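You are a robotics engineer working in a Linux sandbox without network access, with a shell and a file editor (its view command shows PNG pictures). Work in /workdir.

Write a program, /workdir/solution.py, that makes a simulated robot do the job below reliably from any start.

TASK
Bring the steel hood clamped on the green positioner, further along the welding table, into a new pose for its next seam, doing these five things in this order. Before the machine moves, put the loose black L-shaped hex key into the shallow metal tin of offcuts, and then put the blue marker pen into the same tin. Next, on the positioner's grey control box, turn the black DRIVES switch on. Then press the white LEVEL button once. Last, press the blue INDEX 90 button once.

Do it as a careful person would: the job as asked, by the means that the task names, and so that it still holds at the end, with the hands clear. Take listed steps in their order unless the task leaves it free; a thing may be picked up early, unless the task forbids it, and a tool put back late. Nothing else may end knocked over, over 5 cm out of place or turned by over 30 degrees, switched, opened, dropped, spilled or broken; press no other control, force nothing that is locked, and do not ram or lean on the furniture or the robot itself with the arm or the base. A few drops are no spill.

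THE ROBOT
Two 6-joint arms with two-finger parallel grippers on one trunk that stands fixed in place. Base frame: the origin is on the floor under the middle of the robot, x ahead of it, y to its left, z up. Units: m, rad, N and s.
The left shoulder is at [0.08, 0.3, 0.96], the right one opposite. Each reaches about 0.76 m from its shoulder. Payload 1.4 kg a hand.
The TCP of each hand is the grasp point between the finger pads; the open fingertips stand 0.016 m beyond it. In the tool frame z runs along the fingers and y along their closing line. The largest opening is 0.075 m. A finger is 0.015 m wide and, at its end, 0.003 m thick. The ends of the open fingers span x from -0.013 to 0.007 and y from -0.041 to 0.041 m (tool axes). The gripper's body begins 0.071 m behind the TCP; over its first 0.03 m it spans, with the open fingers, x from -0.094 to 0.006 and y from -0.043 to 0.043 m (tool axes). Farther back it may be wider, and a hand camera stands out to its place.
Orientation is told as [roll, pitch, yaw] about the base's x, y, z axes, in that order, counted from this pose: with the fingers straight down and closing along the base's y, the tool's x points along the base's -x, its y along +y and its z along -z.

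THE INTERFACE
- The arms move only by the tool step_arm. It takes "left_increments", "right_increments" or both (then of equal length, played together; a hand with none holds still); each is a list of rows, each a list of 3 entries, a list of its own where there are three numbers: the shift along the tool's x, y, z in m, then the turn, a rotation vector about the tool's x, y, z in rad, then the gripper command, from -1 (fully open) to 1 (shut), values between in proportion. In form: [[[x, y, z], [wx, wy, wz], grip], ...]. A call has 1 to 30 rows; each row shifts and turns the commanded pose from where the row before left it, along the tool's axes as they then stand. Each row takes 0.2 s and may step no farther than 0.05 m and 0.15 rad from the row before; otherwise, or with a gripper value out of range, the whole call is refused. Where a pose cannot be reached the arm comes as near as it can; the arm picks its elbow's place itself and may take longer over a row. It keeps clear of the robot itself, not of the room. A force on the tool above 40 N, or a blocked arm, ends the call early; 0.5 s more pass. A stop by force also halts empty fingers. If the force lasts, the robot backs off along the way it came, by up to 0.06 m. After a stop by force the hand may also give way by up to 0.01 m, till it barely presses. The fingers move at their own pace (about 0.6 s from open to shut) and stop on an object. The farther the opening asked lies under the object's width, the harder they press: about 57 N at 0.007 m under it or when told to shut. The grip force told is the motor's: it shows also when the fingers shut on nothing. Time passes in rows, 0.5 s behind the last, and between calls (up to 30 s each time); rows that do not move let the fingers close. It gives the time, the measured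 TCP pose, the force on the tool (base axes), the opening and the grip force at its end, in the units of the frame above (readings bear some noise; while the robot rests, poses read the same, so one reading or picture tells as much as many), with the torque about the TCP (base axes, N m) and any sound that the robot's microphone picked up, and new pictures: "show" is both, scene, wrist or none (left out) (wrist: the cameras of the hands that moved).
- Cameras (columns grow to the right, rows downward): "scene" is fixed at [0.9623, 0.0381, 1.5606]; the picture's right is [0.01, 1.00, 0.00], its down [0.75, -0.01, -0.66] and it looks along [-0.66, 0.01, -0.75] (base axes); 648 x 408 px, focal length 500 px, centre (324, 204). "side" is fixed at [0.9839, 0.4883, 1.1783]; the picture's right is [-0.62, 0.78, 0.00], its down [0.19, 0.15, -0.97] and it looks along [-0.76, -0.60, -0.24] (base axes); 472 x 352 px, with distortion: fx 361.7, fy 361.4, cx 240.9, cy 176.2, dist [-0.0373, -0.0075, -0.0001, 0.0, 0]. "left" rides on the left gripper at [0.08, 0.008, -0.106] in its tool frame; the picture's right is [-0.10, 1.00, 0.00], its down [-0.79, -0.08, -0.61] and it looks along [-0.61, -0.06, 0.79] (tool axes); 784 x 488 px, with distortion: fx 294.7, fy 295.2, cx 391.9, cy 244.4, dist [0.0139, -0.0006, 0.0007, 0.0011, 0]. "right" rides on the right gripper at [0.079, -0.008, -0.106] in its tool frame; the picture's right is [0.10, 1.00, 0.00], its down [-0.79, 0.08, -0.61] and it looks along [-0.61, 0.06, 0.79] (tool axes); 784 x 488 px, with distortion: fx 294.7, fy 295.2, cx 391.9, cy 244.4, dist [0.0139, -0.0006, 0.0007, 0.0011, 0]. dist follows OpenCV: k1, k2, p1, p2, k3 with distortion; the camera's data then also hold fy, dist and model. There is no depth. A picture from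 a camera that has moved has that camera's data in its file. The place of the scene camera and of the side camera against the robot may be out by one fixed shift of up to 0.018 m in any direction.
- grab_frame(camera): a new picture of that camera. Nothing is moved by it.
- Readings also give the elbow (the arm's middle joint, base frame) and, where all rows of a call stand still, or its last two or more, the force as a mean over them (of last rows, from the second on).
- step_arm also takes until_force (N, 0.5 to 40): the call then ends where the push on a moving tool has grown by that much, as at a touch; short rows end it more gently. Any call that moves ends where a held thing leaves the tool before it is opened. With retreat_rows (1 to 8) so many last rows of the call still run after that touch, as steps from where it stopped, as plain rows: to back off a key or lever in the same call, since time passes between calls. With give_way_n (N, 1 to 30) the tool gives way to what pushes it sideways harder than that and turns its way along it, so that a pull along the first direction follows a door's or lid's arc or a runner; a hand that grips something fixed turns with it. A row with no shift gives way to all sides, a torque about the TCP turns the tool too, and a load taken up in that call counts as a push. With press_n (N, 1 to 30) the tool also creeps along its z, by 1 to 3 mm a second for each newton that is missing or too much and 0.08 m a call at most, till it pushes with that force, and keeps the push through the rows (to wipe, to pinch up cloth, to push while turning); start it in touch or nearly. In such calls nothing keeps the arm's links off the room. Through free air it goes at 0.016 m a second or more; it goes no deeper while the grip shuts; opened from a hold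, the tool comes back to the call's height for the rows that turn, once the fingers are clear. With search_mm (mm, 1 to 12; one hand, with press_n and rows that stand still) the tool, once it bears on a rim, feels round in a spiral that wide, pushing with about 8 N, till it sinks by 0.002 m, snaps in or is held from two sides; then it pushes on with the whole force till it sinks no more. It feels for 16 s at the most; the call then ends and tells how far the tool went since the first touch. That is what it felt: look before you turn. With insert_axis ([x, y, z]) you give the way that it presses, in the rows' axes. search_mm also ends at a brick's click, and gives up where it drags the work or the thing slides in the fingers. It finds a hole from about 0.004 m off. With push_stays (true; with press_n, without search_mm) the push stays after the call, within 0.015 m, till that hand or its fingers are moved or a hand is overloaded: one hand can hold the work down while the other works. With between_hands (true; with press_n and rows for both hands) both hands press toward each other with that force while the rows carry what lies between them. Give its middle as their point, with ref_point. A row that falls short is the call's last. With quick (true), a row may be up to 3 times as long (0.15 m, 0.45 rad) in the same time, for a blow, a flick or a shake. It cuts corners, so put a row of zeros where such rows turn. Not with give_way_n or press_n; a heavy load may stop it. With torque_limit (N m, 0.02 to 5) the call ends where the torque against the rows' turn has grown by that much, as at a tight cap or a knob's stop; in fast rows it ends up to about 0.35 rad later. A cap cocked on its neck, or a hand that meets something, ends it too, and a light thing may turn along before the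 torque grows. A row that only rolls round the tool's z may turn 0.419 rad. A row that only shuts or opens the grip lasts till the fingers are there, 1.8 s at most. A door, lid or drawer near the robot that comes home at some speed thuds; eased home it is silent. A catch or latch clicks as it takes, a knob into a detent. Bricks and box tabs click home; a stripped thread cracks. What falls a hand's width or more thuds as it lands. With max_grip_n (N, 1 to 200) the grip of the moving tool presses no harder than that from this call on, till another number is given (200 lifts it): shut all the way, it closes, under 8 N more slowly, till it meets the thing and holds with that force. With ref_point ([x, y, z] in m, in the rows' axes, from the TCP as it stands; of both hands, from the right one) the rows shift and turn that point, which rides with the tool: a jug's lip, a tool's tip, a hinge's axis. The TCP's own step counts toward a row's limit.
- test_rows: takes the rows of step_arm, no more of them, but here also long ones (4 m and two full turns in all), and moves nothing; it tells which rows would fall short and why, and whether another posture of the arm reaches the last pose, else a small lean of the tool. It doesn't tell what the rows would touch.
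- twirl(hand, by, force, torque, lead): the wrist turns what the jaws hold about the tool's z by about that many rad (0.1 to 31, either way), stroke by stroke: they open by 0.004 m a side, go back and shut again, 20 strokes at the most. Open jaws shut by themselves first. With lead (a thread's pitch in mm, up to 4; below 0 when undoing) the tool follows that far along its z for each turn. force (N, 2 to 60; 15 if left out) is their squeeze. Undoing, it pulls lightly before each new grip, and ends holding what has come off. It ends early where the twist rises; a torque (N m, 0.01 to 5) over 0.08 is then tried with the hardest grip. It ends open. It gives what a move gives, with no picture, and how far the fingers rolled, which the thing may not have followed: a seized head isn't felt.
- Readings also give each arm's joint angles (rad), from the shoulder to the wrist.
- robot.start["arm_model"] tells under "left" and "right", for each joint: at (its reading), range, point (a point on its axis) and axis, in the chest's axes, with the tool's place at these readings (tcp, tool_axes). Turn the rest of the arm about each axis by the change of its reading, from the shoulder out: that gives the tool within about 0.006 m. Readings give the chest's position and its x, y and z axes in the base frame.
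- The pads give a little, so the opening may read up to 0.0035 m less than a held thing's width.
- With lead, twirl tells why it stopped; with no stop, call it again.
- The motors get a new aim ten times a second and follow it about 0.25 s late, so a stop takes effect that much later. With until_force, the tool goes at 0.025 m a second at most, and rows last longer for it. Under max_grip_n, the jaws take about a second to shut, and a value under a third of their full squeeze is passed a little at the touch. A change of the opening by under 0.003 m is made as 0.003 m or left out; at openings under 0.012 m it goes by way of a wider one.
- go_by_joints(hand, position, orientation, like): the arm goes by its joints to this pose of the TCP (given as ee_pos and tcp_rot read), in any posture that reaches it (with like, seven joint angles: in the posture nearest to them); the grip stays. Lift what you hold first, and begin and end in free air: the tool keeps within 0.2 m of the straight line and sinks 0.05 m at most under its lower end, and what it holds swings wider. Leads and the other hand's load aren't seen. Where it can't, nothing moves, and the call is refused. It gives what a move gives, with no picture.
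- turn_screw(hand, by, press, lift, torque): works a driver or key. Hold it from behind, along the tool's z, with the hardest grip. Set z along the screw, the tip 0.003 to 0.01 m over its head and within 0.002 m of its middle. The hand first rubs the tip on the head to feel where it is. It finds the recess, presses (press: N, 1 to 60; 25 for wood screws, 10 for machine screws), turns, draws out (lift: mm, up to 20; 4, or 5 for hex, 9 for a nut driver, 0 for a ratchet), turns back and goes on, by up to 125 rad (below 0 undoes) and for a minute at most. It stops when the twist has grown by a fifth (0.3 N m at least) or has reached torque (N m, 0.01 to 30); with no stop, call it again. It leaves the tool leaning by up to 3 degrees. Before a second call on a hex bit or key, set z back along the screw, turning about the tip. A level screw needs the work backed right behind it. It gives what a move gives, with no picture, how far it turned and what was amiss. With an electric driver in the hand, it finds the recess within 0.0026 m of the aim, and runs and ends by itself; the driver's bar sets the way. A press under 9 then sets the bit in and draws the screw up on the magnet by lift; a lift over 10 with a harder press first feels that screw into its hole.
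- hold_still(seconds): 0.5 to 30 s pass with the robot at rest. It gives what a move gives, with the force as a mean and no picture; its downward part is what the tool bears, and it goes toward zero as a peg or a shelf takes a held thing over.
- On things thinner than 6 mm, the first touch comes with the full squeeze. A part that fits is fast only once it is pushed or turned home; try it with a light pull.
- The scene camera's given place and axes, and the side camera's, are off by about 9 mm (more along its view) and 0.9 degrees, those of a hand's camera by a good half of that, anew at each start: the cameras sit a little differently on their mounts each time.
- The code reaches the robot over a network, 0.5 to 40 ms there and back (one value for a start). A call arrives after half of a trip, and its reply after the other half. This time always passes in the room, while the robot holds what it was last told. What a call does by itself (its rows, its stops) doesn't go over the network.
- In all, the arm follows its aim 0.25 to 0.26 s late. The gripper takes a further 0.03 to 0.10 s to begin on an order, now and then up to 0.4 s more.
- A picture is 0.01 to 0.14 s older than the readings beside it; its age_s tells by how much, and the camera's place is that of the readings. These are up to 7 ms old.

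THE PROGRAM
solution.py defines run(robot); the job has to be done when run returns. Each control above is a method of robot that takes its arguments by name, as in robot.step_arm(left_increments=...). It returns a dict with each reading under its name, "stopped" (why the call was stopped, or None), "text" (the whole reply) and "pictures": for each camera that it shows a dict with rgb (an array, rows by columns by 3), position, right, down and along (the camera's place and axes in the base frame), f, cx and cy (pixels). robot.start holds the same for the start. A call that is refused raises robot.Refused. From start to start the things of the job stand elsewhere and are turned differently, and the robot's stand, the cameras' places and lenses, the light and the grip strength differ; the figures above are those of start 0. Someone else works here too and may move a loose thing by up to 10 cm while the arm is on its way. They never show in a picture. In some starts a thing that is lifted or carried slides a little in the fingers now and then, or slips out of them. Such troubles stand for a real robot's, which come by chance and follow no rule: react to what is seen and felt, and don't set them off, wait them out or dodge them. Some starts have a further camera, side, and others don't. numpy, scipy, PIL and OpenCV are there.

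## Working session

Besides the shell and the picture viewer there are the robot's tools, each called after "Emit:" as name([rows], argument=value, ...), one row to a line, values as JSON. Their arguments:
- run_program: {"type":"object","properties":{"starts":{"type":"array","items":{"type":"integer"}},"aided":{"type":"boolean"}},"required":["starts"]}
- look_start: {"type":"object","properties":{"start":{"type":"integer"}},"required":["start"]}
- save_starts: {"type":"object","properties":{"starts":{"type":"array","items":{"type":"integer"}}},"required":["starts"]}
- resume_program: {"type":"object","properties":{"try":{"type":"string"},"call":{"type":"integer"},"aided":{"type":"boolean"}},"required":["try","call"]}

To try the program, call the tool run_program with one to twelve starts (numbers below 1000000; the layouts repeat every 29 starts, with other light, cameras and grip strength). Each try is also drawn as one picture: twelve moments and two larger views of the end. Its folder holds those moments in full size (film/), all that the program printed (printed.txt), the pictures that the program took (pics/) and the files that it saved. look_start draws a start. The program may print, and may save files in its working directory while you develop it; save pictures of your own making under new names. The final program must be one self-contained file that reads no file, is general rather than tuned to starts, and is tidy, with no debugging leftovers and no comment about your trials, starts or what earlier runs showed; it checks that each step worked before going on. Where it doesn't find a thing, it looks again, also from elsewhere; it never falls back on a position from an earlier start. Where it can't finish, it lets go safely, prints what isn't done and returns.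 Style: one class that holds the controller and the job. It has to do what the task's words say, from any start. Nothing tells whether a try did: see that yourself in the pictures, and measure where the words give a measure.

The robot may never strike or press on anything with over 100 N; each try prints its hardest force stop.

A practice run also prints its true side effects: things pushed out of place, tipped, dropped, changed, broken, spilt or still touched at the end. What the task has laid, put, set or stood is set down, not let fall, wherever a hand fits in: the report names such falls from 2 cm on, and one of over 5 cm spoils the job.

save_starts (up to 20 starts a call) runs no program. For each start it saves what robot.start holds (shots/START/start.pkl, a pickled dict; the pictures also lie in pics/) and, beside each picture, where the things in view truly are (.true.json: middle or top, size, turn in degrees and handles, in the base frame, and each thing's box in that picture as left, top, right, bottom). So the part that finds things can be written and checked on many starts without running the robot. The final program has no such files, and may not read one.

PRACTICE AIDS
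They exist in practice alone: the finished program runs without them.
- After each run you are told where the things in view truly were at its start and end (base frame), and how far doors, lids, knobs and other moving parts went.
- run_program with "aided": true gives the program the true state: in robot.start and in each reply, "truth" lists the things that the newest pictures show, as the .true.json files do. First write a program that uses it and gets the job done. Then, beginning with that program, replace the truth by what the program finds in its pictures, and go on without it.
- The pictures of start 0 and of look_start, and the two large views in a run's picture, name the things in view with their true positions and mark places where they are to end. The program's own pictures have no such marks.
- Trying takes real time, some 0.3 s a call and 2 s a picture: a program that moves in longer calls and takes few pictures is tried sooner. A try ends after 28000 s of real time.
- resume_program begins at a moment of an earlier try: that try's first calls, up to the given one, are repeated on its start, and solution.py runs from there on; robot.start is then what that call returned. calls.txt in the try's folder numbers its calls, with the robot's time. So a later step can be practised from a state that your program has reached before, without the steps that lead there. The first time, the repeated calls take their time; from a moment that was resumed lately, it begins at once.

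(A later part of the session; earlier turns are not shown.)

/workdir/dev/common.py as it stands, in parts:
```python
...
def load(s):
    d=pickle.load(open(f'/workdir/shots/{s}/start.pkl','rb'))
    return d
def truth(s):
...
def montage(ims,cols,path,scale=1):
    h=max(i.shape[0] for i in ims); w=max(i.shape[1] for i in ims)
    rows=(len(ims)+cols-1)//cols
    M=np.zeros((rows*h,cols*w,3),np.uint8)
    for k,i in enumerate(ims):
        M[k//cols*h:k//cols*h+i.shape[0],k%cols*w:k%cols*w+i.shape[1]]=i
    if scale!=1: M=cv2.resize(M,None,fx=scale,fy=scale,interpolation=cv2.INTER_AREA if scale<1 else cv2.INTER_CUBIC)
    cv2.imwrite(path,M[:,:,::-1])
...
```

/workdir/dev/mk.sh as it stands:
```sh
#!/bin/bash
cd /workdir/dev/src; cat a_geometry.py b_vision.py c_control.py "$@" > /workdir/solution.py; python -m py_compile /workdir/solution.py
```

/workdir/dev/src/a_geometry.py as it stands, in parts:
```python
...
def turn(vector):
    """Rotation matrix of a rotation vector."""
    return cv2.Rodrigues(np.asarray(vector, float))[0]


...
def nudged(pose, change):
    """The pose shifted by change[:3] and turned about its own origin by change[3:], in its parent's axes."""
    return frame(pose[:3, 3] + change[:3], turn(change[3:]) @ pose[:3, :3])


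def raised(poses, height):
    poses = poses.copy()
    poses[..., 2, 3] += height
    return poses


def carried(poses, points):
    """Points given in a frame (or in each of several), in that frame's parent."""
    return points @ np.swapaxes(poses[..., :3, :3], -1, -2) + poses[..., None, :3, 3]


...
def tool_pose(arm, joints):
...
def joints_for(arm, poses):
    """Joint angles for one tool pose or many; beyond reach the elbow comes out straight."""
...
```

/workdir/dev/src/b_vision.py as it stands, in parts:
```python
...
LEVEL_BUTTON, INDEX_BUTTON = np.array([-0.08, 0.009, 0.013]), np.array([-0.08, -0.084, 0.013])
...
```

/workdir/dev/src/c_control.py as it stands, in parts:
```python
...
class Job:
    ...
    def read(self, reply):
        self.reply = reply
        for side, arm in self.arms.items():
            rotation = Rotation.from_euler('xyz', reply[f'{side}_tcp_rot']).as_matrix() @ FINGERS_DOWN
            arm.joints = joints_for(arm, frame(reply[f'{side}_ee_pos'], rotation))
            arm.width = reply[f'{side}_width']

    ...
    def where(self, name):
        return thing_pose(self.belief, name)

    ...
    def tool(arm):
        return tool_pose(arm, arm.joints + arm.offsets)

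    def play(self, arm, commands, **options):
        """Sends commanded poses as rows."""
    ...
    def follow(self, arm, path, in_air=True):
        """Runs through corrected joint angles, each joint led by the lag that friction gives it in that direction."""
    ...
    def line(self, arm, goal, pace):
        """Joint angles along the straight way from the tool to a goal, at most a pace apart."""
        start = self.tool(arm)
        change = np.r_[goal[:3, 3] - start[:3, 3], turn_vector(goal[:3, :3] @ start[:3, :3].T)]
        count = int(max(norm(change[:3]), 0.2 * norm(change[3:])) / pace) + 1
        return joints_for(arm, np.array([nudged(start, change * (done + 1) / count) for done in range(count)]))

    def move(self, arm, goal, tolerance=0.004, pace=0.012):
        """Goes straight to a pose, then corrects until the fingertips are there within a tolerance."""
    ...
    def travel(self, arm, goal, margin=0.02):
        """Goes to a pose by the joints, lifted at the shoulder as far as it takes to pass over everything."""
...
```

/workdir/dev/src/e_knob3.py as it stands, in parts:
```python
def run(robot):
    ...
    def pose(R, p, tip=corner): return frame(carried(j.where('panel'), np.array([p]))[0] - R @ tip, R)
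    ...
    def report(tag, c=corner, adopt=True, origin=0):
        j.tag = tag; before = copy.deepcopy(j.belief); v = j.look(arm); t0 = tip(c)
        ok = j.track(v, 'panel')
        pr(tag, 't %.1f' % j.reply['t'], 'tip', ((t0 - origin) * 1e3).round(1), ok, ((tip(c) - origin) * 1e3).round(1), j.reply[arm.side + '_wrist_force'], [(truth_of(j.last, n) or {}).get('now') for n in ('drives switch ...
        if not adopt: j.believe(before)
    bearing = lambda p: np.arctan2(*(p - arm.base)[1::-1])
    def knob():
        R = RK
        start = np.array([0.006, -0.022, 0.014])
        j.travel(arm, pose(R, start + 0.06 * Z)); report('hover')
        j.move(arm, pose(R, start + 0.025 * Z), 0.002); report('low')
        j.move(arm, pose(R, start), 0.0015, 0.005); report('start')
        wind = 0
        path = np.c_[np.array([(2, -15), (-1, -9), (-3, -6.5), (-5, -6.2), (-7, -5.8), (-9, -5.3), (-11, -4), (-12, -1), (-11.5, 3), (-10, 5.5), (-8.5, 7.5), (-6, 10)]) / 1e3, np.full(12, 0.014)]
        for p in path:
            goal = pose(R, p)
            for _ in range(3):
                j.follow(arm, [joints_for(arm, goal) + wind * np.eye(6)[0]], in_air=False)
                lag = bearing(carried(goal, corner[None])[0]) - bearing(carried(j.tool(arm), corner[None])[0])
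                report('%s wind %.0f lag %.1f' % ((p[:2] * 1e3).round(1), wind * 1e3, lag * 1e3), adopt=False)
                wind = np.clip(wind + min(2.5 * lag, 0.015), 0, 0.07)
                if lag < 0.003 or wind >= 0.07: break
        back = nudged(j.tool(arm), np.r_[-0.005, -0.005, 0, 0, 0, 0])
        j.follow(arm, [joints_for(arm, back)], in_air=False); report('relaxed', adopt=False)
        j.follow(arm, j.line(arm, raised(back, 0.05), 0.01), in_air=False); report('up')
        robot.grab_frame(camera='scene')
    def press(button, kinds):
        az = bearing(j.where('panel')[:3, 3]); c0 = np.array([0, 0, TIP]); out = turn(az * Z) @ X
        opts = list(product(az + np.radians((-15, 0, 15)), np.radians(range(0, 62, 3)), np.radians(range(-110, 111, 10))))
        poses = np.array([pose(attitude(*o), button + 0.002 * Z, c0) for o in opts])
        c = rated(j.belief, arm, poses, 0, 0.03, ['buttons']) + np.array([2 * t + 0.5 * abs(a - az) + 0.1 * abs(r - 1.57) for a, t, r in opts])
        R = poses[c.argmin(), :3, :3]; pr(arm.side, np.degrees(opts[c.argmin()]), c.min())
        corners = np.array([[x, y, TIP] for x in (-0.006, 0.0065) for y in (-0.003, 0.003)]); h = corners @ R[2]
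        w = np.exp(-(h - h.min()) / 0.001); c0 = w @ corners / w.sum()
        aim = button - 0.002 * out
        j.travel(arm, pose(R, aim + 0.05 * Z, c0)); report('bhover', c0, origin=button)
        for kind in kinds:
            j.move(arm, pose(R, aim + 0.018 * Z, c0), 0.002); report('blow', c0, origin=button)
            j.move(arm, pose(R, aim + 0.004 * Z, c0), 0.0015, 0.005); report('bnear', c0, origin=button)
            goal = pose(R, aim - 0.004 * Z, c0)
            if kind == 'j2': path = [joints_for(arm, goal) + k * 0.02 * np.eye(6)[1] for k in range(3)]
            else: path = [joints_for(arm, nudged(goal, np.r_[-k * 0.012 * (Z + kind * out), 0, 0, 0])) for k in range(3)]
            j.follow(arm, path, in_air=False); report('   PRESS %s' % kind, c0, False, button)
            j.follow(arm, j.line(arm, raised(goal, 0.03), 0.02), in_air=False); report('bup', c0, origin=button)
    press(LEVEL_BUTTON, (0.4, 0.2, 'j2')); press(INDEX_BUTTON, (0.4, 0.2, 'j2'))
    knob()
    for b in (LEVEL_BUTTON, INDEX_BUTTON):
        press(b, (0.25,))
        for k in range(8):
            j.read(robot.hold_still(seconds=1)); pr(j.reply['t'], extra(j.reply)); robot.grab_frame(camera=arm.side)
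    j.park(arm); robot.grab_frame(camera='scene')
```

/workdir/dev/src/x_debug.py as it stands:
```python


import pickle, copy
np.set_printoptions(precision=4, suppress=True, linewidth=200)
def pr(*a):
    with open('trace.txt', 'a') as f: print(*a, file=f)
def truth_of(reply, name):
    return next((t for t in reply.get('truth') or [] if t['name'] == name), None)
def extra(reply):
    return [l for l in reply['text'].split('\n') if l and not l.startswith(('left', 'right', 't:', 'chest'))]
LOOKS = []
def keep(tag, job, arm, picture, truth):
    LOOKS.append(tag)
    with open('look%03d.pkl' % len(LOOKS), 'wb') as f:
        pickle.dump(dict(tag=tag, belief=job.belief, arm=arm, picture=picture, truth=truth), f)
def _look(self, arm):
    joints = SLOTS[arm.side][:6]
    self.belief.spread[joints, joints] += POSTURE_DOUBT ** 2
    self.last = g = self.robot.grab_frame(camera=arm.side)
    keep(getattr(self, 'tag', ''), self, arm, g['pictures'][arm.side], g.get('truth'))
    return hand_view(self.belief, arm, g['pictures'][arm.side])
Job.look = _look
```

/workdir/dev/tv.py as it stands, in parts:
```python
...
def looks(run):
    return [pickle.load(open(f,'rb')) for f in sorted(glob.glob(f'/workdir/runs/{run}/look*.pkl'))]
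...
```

```bash
cd /workdir/dev; python - <<'E'
from tv import *
L=looks('011_start0')
p=None
for l in L:
    a=l['arm']; c=joints_for(a,a.command)
    if p is not None: print('%-28s'%l['tag'][:28],'dq',((a.joints-p)*1e3).round().astype(int),'cmd-q',((c-a.joints)*1e3).round().astype(int),'lead',(a.lead[a.rising,range(6)]*1e3).round().astype(int),a.rising)
    p=a.joints
E
```

```text
bhover                       dq [ 117  248 -187 -176  -46  -28] cmd-q [ 6 14 -9 -8 -6  1] lead [  6  16 -12  -3  -5  -1] [1 1 0 0 0 0]
blow                         dq [   1   -2  107 -115    1    8] cmd-q [ 3  7  6 -8  0 -3] lead [ 3  9 -1 -2  1 -1] [1 1 0 1 1 1]
bnear                        dq [ -1  -7  68 -67   0 -10] cmd-q [  2  12 -14   7  -8  -3] lead [  2  11 -12   6  -8  -4] [1 1 0 1 0 0]
   PRESS 0.4                 dq [   5  -48  156 -168  -15    3] cmd-q [-2 14 20 17  3  2] lead [ 2 -8 -1 -3 -8 -1] [1 0 1 0 0 1]
bup                          dq [  -5   46 -243  255    5   -4] cmd-q [ -4  14 -16  10   6   3] lead [ -2  11 -12   6  -1  -1] [0 1 0 1 1 1]
blow                         dq [ -5  -1  35 -27  10   1] cmd-q [ -2  19 -18   5  -2   2] lead [ -2  18 -16   5  -1   2] [0 1 0 1 1 1]
bnear                        dq [  1  10  40 -51  -9   1] cmd-q [-3 16 -8  4 -2  2] lead [ -3  17 -10   5  -4   2] [0 1 1 0 0 1]
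   PRESS 0.2                 dq [   3  -36  126 -141   -2    1] cmd-q [-4 21  6 12  5  3] lead [ -3  -8 -10   5  -1   2] [0 0 1 0 1 1]
bup                          dq [  -4   25 -199  222    2   -1] cmd-q [ -1  23 -22   7   4   3] lead [ -3  17 -16   5  -1   2] [0 1 0 1 1 1]
blow                         dq [  1   2  40 -37   4   2] cmd-q [ -2  31 -40  17   6  -1] lead [ -2  30 -34  14   6   0] [0 1 0 1 1 1]
bnear                        dq [  0  18  14 -26   4  -1] cmd-q [-2 18  1 -8  3 -1] lead [ -2  20 -10  -1   4   0] [0 1 1 0 1 1]
   PRESS j2                  dq [  0   1  41 -64  -7  -3] cmd-q [-1 51 -3 15  0  2] lead [ -2  20 -10  -1  -4   0] [0 1 1 0 0 1]
bup                          dq [  1 -17 -91 116   3   1] cmd-q [ -2  -5 -47  29   5   1] lead [ -2  -8 -34  14   4   0] [0 0 0 1 1 1]
bhover                       dq [-151 -126   58  172   84   41] cmd-q [ -1  -1 -21  16   4   6] lead [ -1  -3 -16  15   4   4] [0 0 1 1 1 1]
blow                         dq [  -2    5  124 -127    2    5] cmd-q [  3  22 -28  10  -4  11] lead [  3  23 -30  12  -4  10] [1 1 0 1 0 1]
bnear                        dq [  1   6  48 -52   2   3] cmd-q [ 1 14  0  3 -1 -2] lead [ 1 14 -3  6  0 -2] [0 1 1 0 1 0]
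   PRESS 0.4                 dq [   5  -53  154 -163   -4    1] cmd-q [-2 21 19 13  1 -3] lead [ 0 -6 -3  6 -2 -2] [1 0 1 0 0 0]
bup                          dq [  -4   37 -223  229    3   -3] cmd-q [  2  19 -22  16   0  -1] lead [  1  14 -25  10   0  -2] [0 1 0 1 1 0]
blow                         dq [  1   8  24 -16  -1   0] cmd-q [ 1 12  8 -4  1 -1] lead [ 1 13  3  0  1 -2] [0 1 1 0 1 0]
bnear                        dq [ -1   4  50 -54   1   5] cmd-q [  2  15 -14   2  -1   2] lead [  2  15 -17   6  -1   3] [0 1 0 1 0 1]
   PRESS 0.2                 dq [   3  -33  122 -141   -3   -2] cmd-q [ 0 26  8  3  2 -2] lead [ 2 -6 -4  0 -1  0] [0 0 1 0 0 0]
bup                          dq [   0   23 -188  208    0    1] cmd-q [  0  17 -19  10   4  -4] lead [  2  15 -17   6   1   0] [0 1 0 1 1 0]
blow                         dq [  0   0  40 -29   1  -3] cmd-q [ 1 17 -5 -3  4  0] lead [ 1 16 -1 -5  4  0] [0 1 1 0 1 0]
bnear                        dq [  1   9  31 -42   1  -1] cmd-q [  1  15   4 -12   5   0] lead [ 1 16  2 -9  5  0] [0 1 1 0 1 0]
   PRESS j2                  dq [  0  12  21 -42   1   3] cmd-q [ 1 48 10 -3  5 -2] lead [ 1 16  2 -9  5  0] [0 1 1 0 1 0]
bup                          dq [  -2   -2 -104  114    1   -2] cmd-q [  3 -23  -5   9   4   0] lead [  1  -6 -17   6   5   0] [0 0 0 1 1 0]
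hover                        dq [-129  185 -294 -283   68 3075] cmd-q [ -2  33 -33  13   1   3] lead [ -2  30 -27   3   2   3] [0 1 0 0 1 1]
low                          dq [  -7   10  145 -137    0    1] cmd-q [ -6  -7 -27   4  -2  -3] lead [ -6  -6 -27   1  -2  -2] [0 0 0 0 0 0]
start                        dq [ -1  18  60 -73   0  -2] cmd-q [-4 14 -9  3  0  1] lead [ -4  15 -12   4   0   1] [0 1 0 1 1 1]
[  2. -15.] wind 0 lag 3.9   dq [ 13  -2  25 -10 -10   7] cmd-q [  5 -12  -8   0  -3   4] lead [ 0 -6 -2  1 -2  1] [1 0 1 0 0 1]
[  2. -15.] wind 10 lag -0.7 dq [ 6  1  0  0 -4  1] cmd-q [  9 -13 -17   0   1   3] lead [  0  -6 -12   1  -2   1] [1 0 0 0 0 1]
[-1. -9.] wind 8 lag 8.1     dq [  4  -6   9  -4 -13   8] cmd-q [ 15 -10 -10   0   5   3] lead [ 0 -6 -2  1 -2  1] [1 0 1 0 0 1]
[-1. -9.] wind 23 lag 7.1    dq [  8  -1  -1   2 -24  -2] cmd-q [ 22  -9 -18  -2  31   5] lead [  0  -6 -12   1   0   1] [1 0 0 0 1 1]
[-1. -9.] wind 38 lag 5.8    dq [  6  -1   2   0 -18   4] cmd-q [ 31  -8 -20  -2  50   1] lead [  0  -6 -12   1   0   1] [1 0 0 0 1 1]
[-3.  -6.5] wind 53 lag 8.6  dq [  8  -3   2   2 -24   1] cmd-q [ 43 -11  -3 -10  69   3] lead [ 0 -6 -2  1  0  1] [1 0 1 0 1 1]
[-3.  -6.5] wind 68 lag 7.7  dq [  7  -3   5  -4 -22   2] cmd-q [51 -8 -7 -6 91  1] lead [ 0 -6 -2  1  0  1] [1 0 1 0 1 1]
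[-5.  -6.2] wind 70 lag 9.2  dq [ 2 -3  7 -5 -7  0] cmd-q [ 54 -15   6 -10  96   2] lead [ 0 -6 -2  1  0  1] [1 0 1 0 1 1]
[-7.  -5.8] wind 70 lag 11.0 dq [ 1 -3 10 -9 -2  1] cmd-q [ 55 -21  15 -10  96   2] lead [ 0 -6 -2  1  0  1] [1 0 1 0 1 1]
[-9.  -5.3] wind 70 lag 12.8 dq [  2  -6  14 -12  -6   3] cmd-q [ 56 -24  19  -6 101   1] lead [ 0 -6 -2  1  0  1] [1 0 1 0 1 1]
[-11.  -4.] wind 70 lag 15.6 dq [  1  -6  16 -16  -3   3] cmd-q [ 58 -25  17   3 101   0] lead [ 0 -6 -2  1  0  1] [1 0 1 0 1 1]
[-12.  -1.] wind 70 lag 19.7 dq [ 3 -2  4 -3 -9  4] cmd-q [ 61 -22  10  10 106   0] lead [ 0 -6 -2  4  0  1] [1 0 1 1 1 1]
[-11.5   3. ] wind 70 lag 23 dq [  4   0 -14  29 -13   2] cmd-q [ 63 -10  -7  -9 114   2] lead [  0  -6 -12   4   0   1] [1 0 0 1 1 1]
[-10.    5.5] wind 70 lag 24 dq [  3   4 -12  19  -6   0] cmd-q [ 63  20 -21 -16 118   4] lead [  0  15 -12   4   0   1] [1 1 0 1 1 1]
[-8.5  7.5] wind 70 lag 26.0 dq [  0   9 -24  25   1  -1] cmd-q [ 66  24 -22 -32 115   6] lead [  0  15 -12   1   0   1] [1 1 0 0 1 1]
[-6. 10.] wind 70 lag 29.4   dq [  0  25 -51  30  -5   1] cmd-q [ 68  19 -11 -43 118   6] lead [  0  15 -12   1   0   1] [1 1 0 0 1 1]
relaxed                      dq [ -6 -19  48 -31  -8  -3] cmd-q [ -2 -27  27  -5  11  -2] lead [-4 -6 -2  1  0 -1] [0 0 1 0 1 0]
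up                           dq [  -5  -35 -128  166   11    2] cmd-q [  2 -20   0   6  -1  -3] lead [ -4  -6 -12   4   0  -1] [0 0 0 1 1 0]
bhover                       dq [  234   -95    18   246     4 -2985] cmd-q [  0  28 -35  20  -1  -5] lead [  0  26 -24  13  -1  -4] [1 1 0 1 1 0]
blow                         dq [   2   11  111 -111    0   -1] cmd-q [  3  -5 -28  11   0  -1] lead [  3  -6 -28  13   0  -1] [1 0 0 1 1 1]
bnear                        dq [  3  11  33 -40  -3  -1] cmd-q [  1 -14  -8  -3   0  -2] lead [  1 -13 -13   4   0  -2] [1 0 0 1 1 1]
   PRESS 0.25                dq [  -2  -32  124 -154   -4    0] cmd-q [-2 13  8 12  4 -2] lead [ -4 -13 -11   4   0  -2] [0 0 1 0 1 0]
bup                          dq [  -1   26 -199  225    2   -1] cmd-q [-2 10 -1 -3  3 -3] lead [ -4  15 -13   4   0  -2] [0 1 0 1 1 0]
bhover                       dq [-156  -13 -187  396   90 -116] cmd-q [ -6  -8  -4  -1   6 -12] lead [-6 -9 -7  1  4 -9] [0 0 0 1 1 0]
blow                         dq [  -4  -18  178 -155    8  -14] cmd-q [ -3 -12  -6   5   0   1] lead [ -3 -12  -7   3   0   1] [0 0 0 1 0 1]
bnear                        dq [  1  -5  60 -57   0   1] cmd-q [-4 -7 -5  4 -1  1] lead [-4 -8 -4  2 -1  1] [0 0 1 0 0 1]
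   PRESS 0.25                dq [   0  -45  142 -137   -2    2] cmd-q [-2 27  6  4 -1  0] lead [-4 -8 -4  2 -1  1] [0 0 1 0 0 1]
bup                          dq [   1   52 -218  218   -1    3] cmd-q [ -3  15 -25  17   0  -3] lead [-4 15 -7  3 -1  1] [0 1 0 1 0 1]
```

```bash
cd /workdir/dev; python - <<'E'
from common import *
for s in range(29):
    T=truth(s); g=lambda n:(np.round(T[n]['centre'][:2],3).tolist(),round(T[n].get('yaw',0))) if n in T else None
    print(s,g('drives switch') and g('drives switch')[0],'key',g('hex key'),'tin',g('offcut tin'),'mk',g('marker pen'), 'side' in load(s)['pictures'])
E
cd src; python - <<'E'
s=open('e_knob3.py').read()
a=s.index('    def knob():'); b=s.index('    def press(')
s=s[:a]+'''    def knob():
        R = RK
        path = np.c_[np.array([(-1.5, -8), (-3, -6.5), (-5, -6.2), (-7, -5.8), (-9, -5.3), (-11, -4), (-12, -1), (-11.5, 3), (-10, 5.5), (-8.5, 7.5), (-6, 10)]) / 1e3, np.full(11, 0.014)]
        az = bearing(j.where('panel')[:3, 3]); axes = turn(az * Z)
        start = path[0] - 0.016 * axes[:, 1] + 0.003 * Z
        j.travel(arm, pose(R, start + 0.06 * Z)); report('hover')
        j.move(arm, pose(R, start + 0.025 * Z), 0.002); report('low')
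        j.move(arm, pose(R, start), 0.0015, 0.005); report('start')
        j.play(arm, [tool_pose(arm, joints_for(arm, arm.command) + 0.035 * np.eye(6)[0])]); report('touch', adopt=False)
        offset = joints_for(arm, arm.command) - joints_for(arm, pose(R, path[0])); wind = np.zeros(3)
        for p in path:
            goal = pose(R, p)
            for _ in range(4):
                j.play(arm, [tool_pose(arm, joints_for(arm, nudged(goal, np.r_[axes @ wind, 0, 0, 0])) + offset)])
                miss = (carried(goal, corner[None])[0] - carried(j.tool(arm), corner[None])[0]) @ axes
                report('%s wind %s' % ((p[:2] * 1e3).round(1), (wind * 1e3).round()), adopt=False)
                wind = np.clip(wind + np.clip(miss * [0.7, 2, 0.7], -0.008, 0.008), [-0.008, -0.01, -0.012], [0.008, 0.04, 0.012])
                if abs(miss[0]) < 0.002 and (miss[1] < 0.002 or wind[1] >= 0.04): break
        back = nudged(j.tool(arm), np.r_[-0.005, -0.005, 0.004, 0, 0, 0])
        j.follow(arm, [joints_for(arm, back)], in_air=False); report('relaxed', adopt=False)
        j.follow(arm, j.line(arm, raised(back, 0.05), 0.01), in_air=False); report('up')
        robot.grab_frame(camera='scene')
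'''+s[b:]
s=s.replace("    press(LEVEL_BUTTON, (0.4, 0.2, 'j2')); press(INDEX_BUTTON, (0.4, 0.2, 'j2'))\n","").replace("k * 0.012 * (Z","k * 0.016 * (Z").replace("press(b, (0.25,))","press(b, (0.3,))").replace("aim + 0.004 * Z","aim + 0.007 * Z")
open('e_knob3.py','w').write(s)
E
../mk.sh x_debug.py e_knob3.py
```

```text
0 [0.676, 0.014] key ([0.342, -0.185], -116) tin ([0.333, 0.056], -3) mk ([0.439, 0.252], -3) True
1 [0.676, -0.036] key ([0.47, -0.211], 138) tin ([0.326, 0.066], -118) mk ([0.472, 0.18], -72) True
2 [0.676, -0.036] key ([0.504, -0.14], -102) tin ([0.349, 0.032], 35) mk ([0.517, 0.142], 177) True
3 [0.676, -0.036] key ([0.272, -0.115], -34) tin ([0.484, 0.041], -120) mk ([0.33, 0.276], 97) True
4 [0.676, -0.086] key ([0.33, -0.271], 144) tin ([0.469, -0.042], 79) mk ([0.328, 0.089], -30) True
5 [0.726, 0.114] key ([0.538, 0.02], -39) tin ([0.348, 0.183], -4) mk ([0.408, 0.293], 165) True
6 [0.726, -0.086] key ([0.552, -0.236], -82) tin ([0.515, -0.045], 42) mk ([0.476, 0.276], -132) True
7 [0.676, -0.036] key ([0.405, -0.094], 125) tin ([0.323, 0.072], 89) mk ([0.516, 0.15], 45) True
8 [0.676, -0.036] key ([0.393, -0.255], 1) tin ([0.444, -0.003], 6) mk ([0.343, 0.126], 11) True
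9 [0.626, -0.086] key ([0.455, -0.179], -134) tin ([0.372, 0.02], 25) mk ([0.282, 0.209], -76) True
10 [0.626, -0.036] key ([0.288, -0.205], -55) tin ([0.393, -0.007], -162) mk ([0.321, 0.225], 65) True
11 [0.676, -0.086] key ([0.317, -0.229], 108) tin ([0.389, 0.017], -131) mk ([0.405, 0.242], 4) True
12 [0.676, 0.014] key ([0.293, -0.028], -131) tin ([0.316, 0.139], -22) mk ([0.434, 0.244], -83) True
13 [0.676, -0.036] key ([0.287, -0.166], 132) tin ([0.391, 0.03], 76) mk ([0.549, 0.148], 156) True
14 [0.676, 0.014] key ([0.279, -0.081], -42) tin ([0.367, 0.061], 29) mk ([0.474, 0.214], -19) True
15 [0.626, -0.036] key ([0.293, -0.162], -126) tin ([0.336, 0.071], 21) mk ([0.337, 0.242], 63) True
16 [0.726, -0.086] key ([0.327, -0.246], 142) tin ([0.346, -0.052], 118) mk ([0.387, 0.23], 45) True
17 [0.726, 0.014] key ([0.422, -0.116], 25) tin ([0.405, 0.049], -122) mk ([0.538, 0.193], 99) True
18 [0.676, 0.014] key ([0.439, 0.049], -75) tin ([0.292, 0.114], 116) mk ([0.494, 0.138], 13) True
19 [0.676, 0.064] key ([0.361, -0.094], 50) tin ([0.292, 0.145], -29) mk ([0.284, 0.302], 177) True
20 [0.726, -0.086] key ([0.554, -0.169], -154) tin ([0.452, -0.002], 177) mk ([0.458, 0.211], -37) True
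21 [0.676, -0.036] key ([0.418, -0.244], 36) tin ([0.372, 0.049], 73) mk ([0.342, 0.241], 58) True
22 [0.726, -0.086] key ([0.341, -0.139], 91) tin ([0.486, -0.058], -128) mk ([0.439, 0.081], 22) True
23 [0.626, -0.086] key ([0.315, -0.19], 14) tin ([0.491, 0.017], -179) mk ([0.467, 0.139], 146) True
24 [0.676, -0.086] key ([0.309, -0.275], 49) tin ([0.444, -0.046], 78) mk ([0.372, 0.219], -118) True
25 [0.726, 0.014] key ([0.365, -0.136], -40) tin ([0.425, 0.08], -54) mk ([0.586, 0.18], -72) True
26 [0.676, 0.014] key ([0.386, -0.189], -99) tin ([0.391, 0.047], -43) mk ([0.361, 0.218], 80) True
27 [0.676, -0.086] key ([0.457, -0.292], -70) tin ([0.425, -0.045], -49) mk ([0.488, 0.135], -62) True
28 [0.726, -0.086] key ([0.396, -0.283], -146) tin ([0.486, -0.022], 71) mk ([0.39, 0.184], 149) True
```

Emit:
run_program(starts=[0], aided=true)

```text
start 0: the program ran to its end; ended at 103 s after 119 calls; force stops 0; side effects: none; picture: runs/012_start0/film.png
truly, at the start (base frame, m): hex key middle [0.342, -0.185, 0.802], turned -116.0 degrees; offcut tin middle [0.333, 0.056, 0.822], turned -3.0 degrees; marker pen middle [0.439, 0.252, 0.809], turned -3.0 degrees; drives switch middle [0.676, 0.014, 0.875], turned to 0.0 degrees (shut 0.0, open 90.0); LEVEL button middle [0.596, 0.023, 0.871], slid to -0.0 (shut 0.0, open 0.004); INDEX 90 button middle [0.596, -0.07, 0.871], slid to -0.0 (shut 0.0, open 0.004); TURN button middle [0.596, -0.207, 0.871], slid to -0.0 (shut 0.0, open 0.004); pliers middle [0.602, 0.383, 0.808], turned 12.0 degrees; steel offcut middle [0.36, 0.078, 0.807], turned 21.0 degrees; TILT - button middle [0.596, -0.163, 0.871], slid to -0.0 (shut 0.0, open 0.004); steel offcut middle [0.305, 0.076, 0.807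], turned -12.0 degrees; TILT + button middle [0.596, -0.116, 0.871], slid to -0.0 (shut 0.0, open 0.004); steel offcut middle [0.361, 0.036, 0.807], turned -23.0 degrees; steel offcut middle [0.306, 0.034, 0.807], turned -10.0 degrees; red emergency stop button middle [0.687, -0.192, 0.893], slid to 0.0 (shut 0.0, open 0.008); WELD POS button middle [0.596, -0.023, 0.871], slid to -0.0 (shut 0.0, open 0.004)
truly, at the end (base frame, m): hex key middle [0.342, -0.185, 0.802], turned -116.0 degrees; offcut tin middle [0.333, 0.056, 0.822], turned -3.0 degrees; marker pen middle [0.439, 0.252, 0.809], turned -3.0 degrees; drives switch middle [0.676, 0.014, 0.875], turned to 90.0 degrees (shut 0.0, open 90.0); LEVEL button middle [0.596, 0.023, 0.871], slid to -0.0 (shut 0.0, open 0.004); INDEX 90 button middle [0.596, -0.07, 0.871], slid to -0.0 (shut 0.0, open 0.004); pliers middle [0.602, 0.383, 0.808], turned 12.0 degrees; steel offcut middle [0.305, 0.076, 0.807], turned -12.0 degrees; steel offcut middle [0.36, 0.078, 0.807], turned 21.0 degrees; TURN button middle [0.596, -0.207, 0.871], slid to -0.0 (shut 0.0, open 0.004); steel offcut middle [0.306, 0.034, 0.807], turned -10.0 degrees; TILT - button middle [0.596, -0.163, 0.871], slid to -0.0 (shut 0.0, open 0.004); steel offcut middle [0.361, 0.036, 0.807], turned -23.0 degrees
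truly, parts that move: drives switch turns from 0 (shut) to 90 (open) degrees: 0 at the start, 0 to 90 on the way, 90 at the end; LEVEL button slides from 0 (shut) to 4 (open) mm: -0 at the start, -0 to 4 on the way, -0 at the end; INDEX 90 button slides from 0 (shut) to 4 (open) mm: -0 at the start, -0 to 4 on the way, -0 at the end; TURN button slides from 0 (shut) to 4 (open) mm: -0 at the start, -0 to -0 on the way, -0 at the end; TILT - button slides from 0 (shut) to 4 (open) mm: -0 at the start, -0 to -0 on the way, -0 at the end; TILT + button slides from 0 (shut) to 4 (open) mm: -0 at the start, -0 to -0 on the way, -0 at the end; red emergency stop button slides from 0 (shut) to 8 (open) mm: 0 at the start, 0 to 0 on the way, 0 at the end; WELD POS button slides from 0 (shut) to 4 (open) mm: -0 at the start, -0 to -0 on the way, -0 at the end
```

```bash
cd /workdir; cat runs/012*/trace.txt | grep -v -e '^blow' -e '^bup.*\[\]$' | cut -c1-170; cd dev; python - <<'E'
from common import *
fs=sorted(glob.glob('/workdir/runs/012_start0/pics/*_right.png')); print(len(fs))
sc=sorted(glob.glob('/workdir/runs/012_start0/pics/*_scene.png'))
montage([cv2.imread(f)[:,:,::-1] for f in [fs[-27],fs[-26],fs[-25],fs[-14],fs[-8],fs[-5],fs[-1],sc[-1]]],2,'m0.png',0.9)
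E
```

```text
left [  10.    0. -100.] inf
right [ 25.  48. -90.] 1.586312577003794
True [0.6781 0.016  0.8619]
hover t 26.0 tip [  6.6 -25.   70.1] True [  5.8 -21.4  68.8] [-14.6, -5.3, -1.9] [0.0, -0.0, -0.0] []
low t 27.6 tip [  5.  -22.2  40.1] True [  4.5 -21.8  38.9] [-2.2, -1.0, -1.1] [0.0, -0.0, -0.0] []
start t 29.2 tip [  6.5 -21.   16.9] True [  6.5 -21.1  17.5] [-6.0, -2.9, 2.1] [0.0, -0.0, -0.0] []
touch t 30.0 tip [-1.2 -7.9 14. ] True [  0.4 -11.   13.2] [3.9, 0.6, 1.2] [0.5, -0.0, -0.0] []
[-1.5 -8. ] wind [0. 0. 0.] t 30.8 tip [-1.2 -7.7 13.6] True [  0.4 -11.   12.9] [4.6, 0.2, 0.5] [0.5, -0.0, -0.0] []
[-3.  -6.5] wind [-0. -0.  0.] t 31.6 tip [-1.5 -7.7 11.5] True [  0.1 -11.   10.3] [10.7, 3.0, 1.1] [0.2, -0.0, -0.0] []
[-5.  -6.2] wind [-1.  3.  2.] t 32.5 tip [-1.8 -7.4 11.5] True [ -0.1 -11.1  10.2] [7.9, 2.1, -0.5] [0.9, -0.0, -0.0] []
[-5.  -6.2] wind [-2.  8.  4.] t 33.3 tip [-2.1 -7.1 11.4] True [ -0.1 -11.3  10.3] [4.9, -0.1, -1.4] [0.7, -0.0, -0.0] []
[-5.  -6.2] wind [-4. 13.  6.] t 34.1 tip [-2.6 -6.9 11.8] True [ -0.4 -11.9  10.4] [10.4, 1.7, -0.1] [1.3, -0.0, -0.0] []
[-7.  -5.8] wind [-5. 16.  7.] t 34.9 tip [-8.3 -3.4 11.8] True [-6.1 -8.5 10.9] [10.2, 1.4, -2.9] [22.7, -0.0, -0.0] []
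[-9.  -5.3] wind [-5. 11.  9.] t 36.2 tip [-12.4  -2.9  12. ] True [-10.6  -6.9  11. ] [7.1, 2.1, -1.5] [35.8, -0.0, -0.0] []
[-11.  -4.] wind [-4.  3. 10.] t 37.0 tip [-12.9  -3.4  11.4] True [-11.4  -6.8  10.9] [-3.6, -1.7, -1.1] [37.8, -0.0, -0.0] []
[-12.  -1.] wind [-3.  0. 12.] t 37.8 tip [-14.9  -3.1  12.4] True [-13.4  -6.6  11.9] [-3.9, -2.0, -2.7] [39.9, -0.0, -0.0] []
[-12.  -1.] wind [-0.  2. 12.] t 38.6 tip [-15.3  -1.9  14.9] True [-13.8  -5.5  14.4] [-6.0, -2.5, -2.0] [44.8, -0.0, -0.0] []
[-12.  -1.] wind [ 2.  0. 11.] t 39.4 tip [-14.7  -1.   19. ] True [-13.4  -4.3  18.7] [-10.2, -5.7, -0.5] [50.8, -0.0, -0.0] []
[-12.  -1.] wind [ 4. -2.  8.] t 40.2 tip [-14.3  -1.5  18.9] True [-13.2  -3.9  18.7] [-12.0, -5.3, 0.2] [52.3, -0.0, -0.0] []
[-11.5   3. ] wind [ 5. -3.  5.] t 41.0 tip [-11.7   2.1  18.2] True [-10.5  -1.1  18. ] [-12.4, -5.8, 0.7] [75.1, -0.0, -0.0] []
[-10.    5.5] wind [ 6. -2.  2.] t 41.9 tip [-11.    4.1  17.8] True [-9.7  0.9 17.4] [-10.9, -6.7, 1.3] [90.0, -0.0, -0.0] ['heard: click']
[-8.5  7.5] wind [ 7. -0. -1.] t 42.7 tip [-11.    4.5  17.6] True [-9.6  0.9 17.7] [-14.7, -8.4, 3.2] [90.0, -0.0, -0.0] []
[-8.5  7.5] wind [ 8.  3. -4.] t 43.5 tip [-10.9   4.8  17.5] True [-9.5  0.9 17.7] [-14.4, -9.3, 4.2] [90.0, -0.0, -0.0] []
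[-8.5  7.5] wind [ 8.  5. -6.] t 44.3 tip [-11.    5.   17.3] True [-9.3  0.9 17.5] [-15.7, -10.5, 5.2] [90.0, -0.0, -0.0] []
[-8.5  7.5] wind [ 8.  7. -8.] t 45.1 tip [-11.    5.2  17.2] True [-9.1  0.8 17.2] [-11.0, -9.4, 6.8] [90.0, -0.0, -0.0] []
[-6. 10.] wind [  8.   9. -11.] t 46.0 tip [-11.3   5.4  16.9] True [-9.5  1.  17.5] [-16.2, -11.5, 5.8] [90.0, -0.0, -0.0] []
[-6. 10.] wind [  8.  13. -12.] t 46.8 tip [-11.3   5.6  16.8] True [-9.4  0.7 17.4] [-16.7, -12.4, 7.2] [90.0, -0.0, -0.0] []
[-6. 10.] wind [  8.  16. -12.] t 47.6 tip [-11.3   5.9  17.3] True [-9.5  0.9 17.1] [-13.1, -12.1, 8.5] [90.0, -0.0, -0.0] []
[-6. 10.] wind [  8.  18. -12.] t 48.4 tip [-11.4   6.2  17.2] True [-9.4  0.9 17. ] [-6.8, -8.8, 8.9] [90.0, -0.0, -0.0] []
relaxed t 49.2 tip [-17.9  -1.   11.6] True [-17.6  -2.1  10.6] [0.1, 0.9, -2.7] [90.0, -0.0, -0.0] []
up t 51.0 tip [-16.4  -1.4  66.3] True [-16.   -1.8  66. ] [5.1, 1.8, -1.2] [90.0, -0.0, -0.0] []
right [ 27.2793  33.     100.    ] 1.7840970107955147
bhover t 57.1 tip [-0.7  0.8 59.4] True [-0.6  0.1 58.7] [-0.1, -0.5, -0.4] [90.0, -0.0, -0.0] []
bnear t 60.5 tip [-1.9 -1.8  7. ] True [-2.7  0.1  7.3] [1.8, 1.7, 1.7] [90.0, -0.0, -0.0] []
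   PRESS 0.3 t 61.7 tip [-0.6  1.8 -5.2] True [-0.2  1.  -4.1] [2.4, 3.9, 6.3] [90.0, 0.004, -0.0] ['heard: click']
64.3 []
65.8 []
67.4 []
68.9 []
70.5 []
72.0 []
73.5 []
75.1 []
right [27.4141 24.     90.    ] 1.4243955847560774
bhover t 76.8 tip [-0.7 -0.6 50.8] True [-0.6 -0.6 51.2] [-5.4, -2.3, -2.4] [90.0, -0.0, -0.0] []
bnear t 79.2 tip [-2.4 -1.6  7.8] True [-2.4 -1.6  7.9] [-3.5, -1.8, -1.2] [90.0, -0.0, -0.0] []
   PRESS 0.3 t 80.4 tip [-2.1  0.2 -4.6] False [-2.1  0.2 -4.6] [6.9, 4.2, 7.6] [90.0, -0.0, 0.004] ['heard: click']
83.7 []
85.2 []
86.8 []
88.3 []
89.8 []
91.4 []
93.0 []
94.5 []
56
```

View /workdir/dev/m0.png

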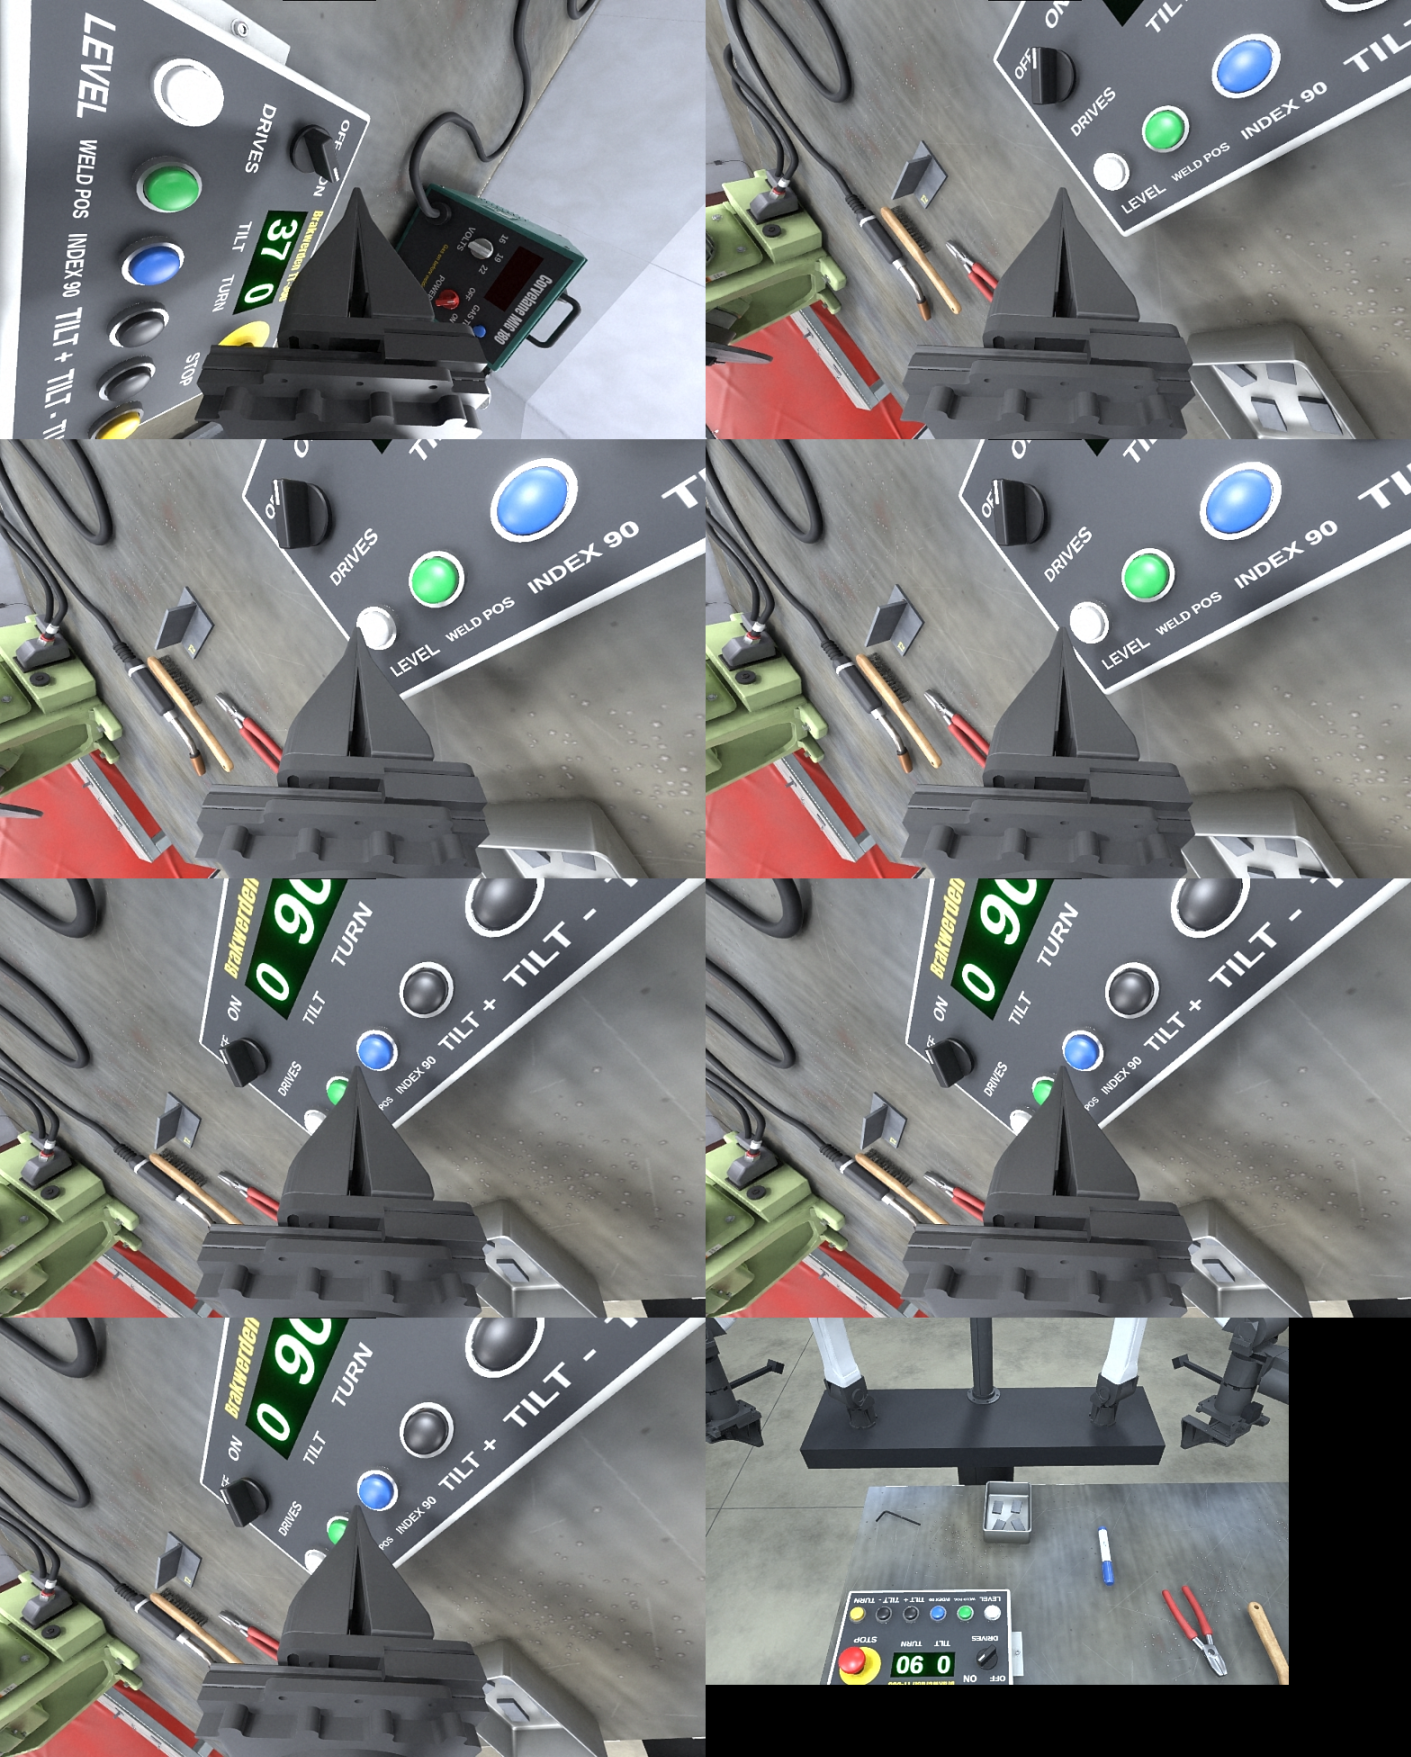

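```bash
cd /workdir/dev; python - <<'E'
from common import *
fs=sorted(glob.glob('/workdir/runs/012_start0/pics/*_right.png'))
a=[cv2.imread(f)[0:160,220:460,::-1] for f in fs[-11:-5]]
b=[cv2.imread(f)[250:410,0:240,::-1] for f in fs[-24:-18]]
c=[cv2.imread(f)[320:480,0:240,::-1] for f in fs[-11:-5]]
montage(a+b+c,6,'m0.png',1)
E
```

```text
(no output)
```

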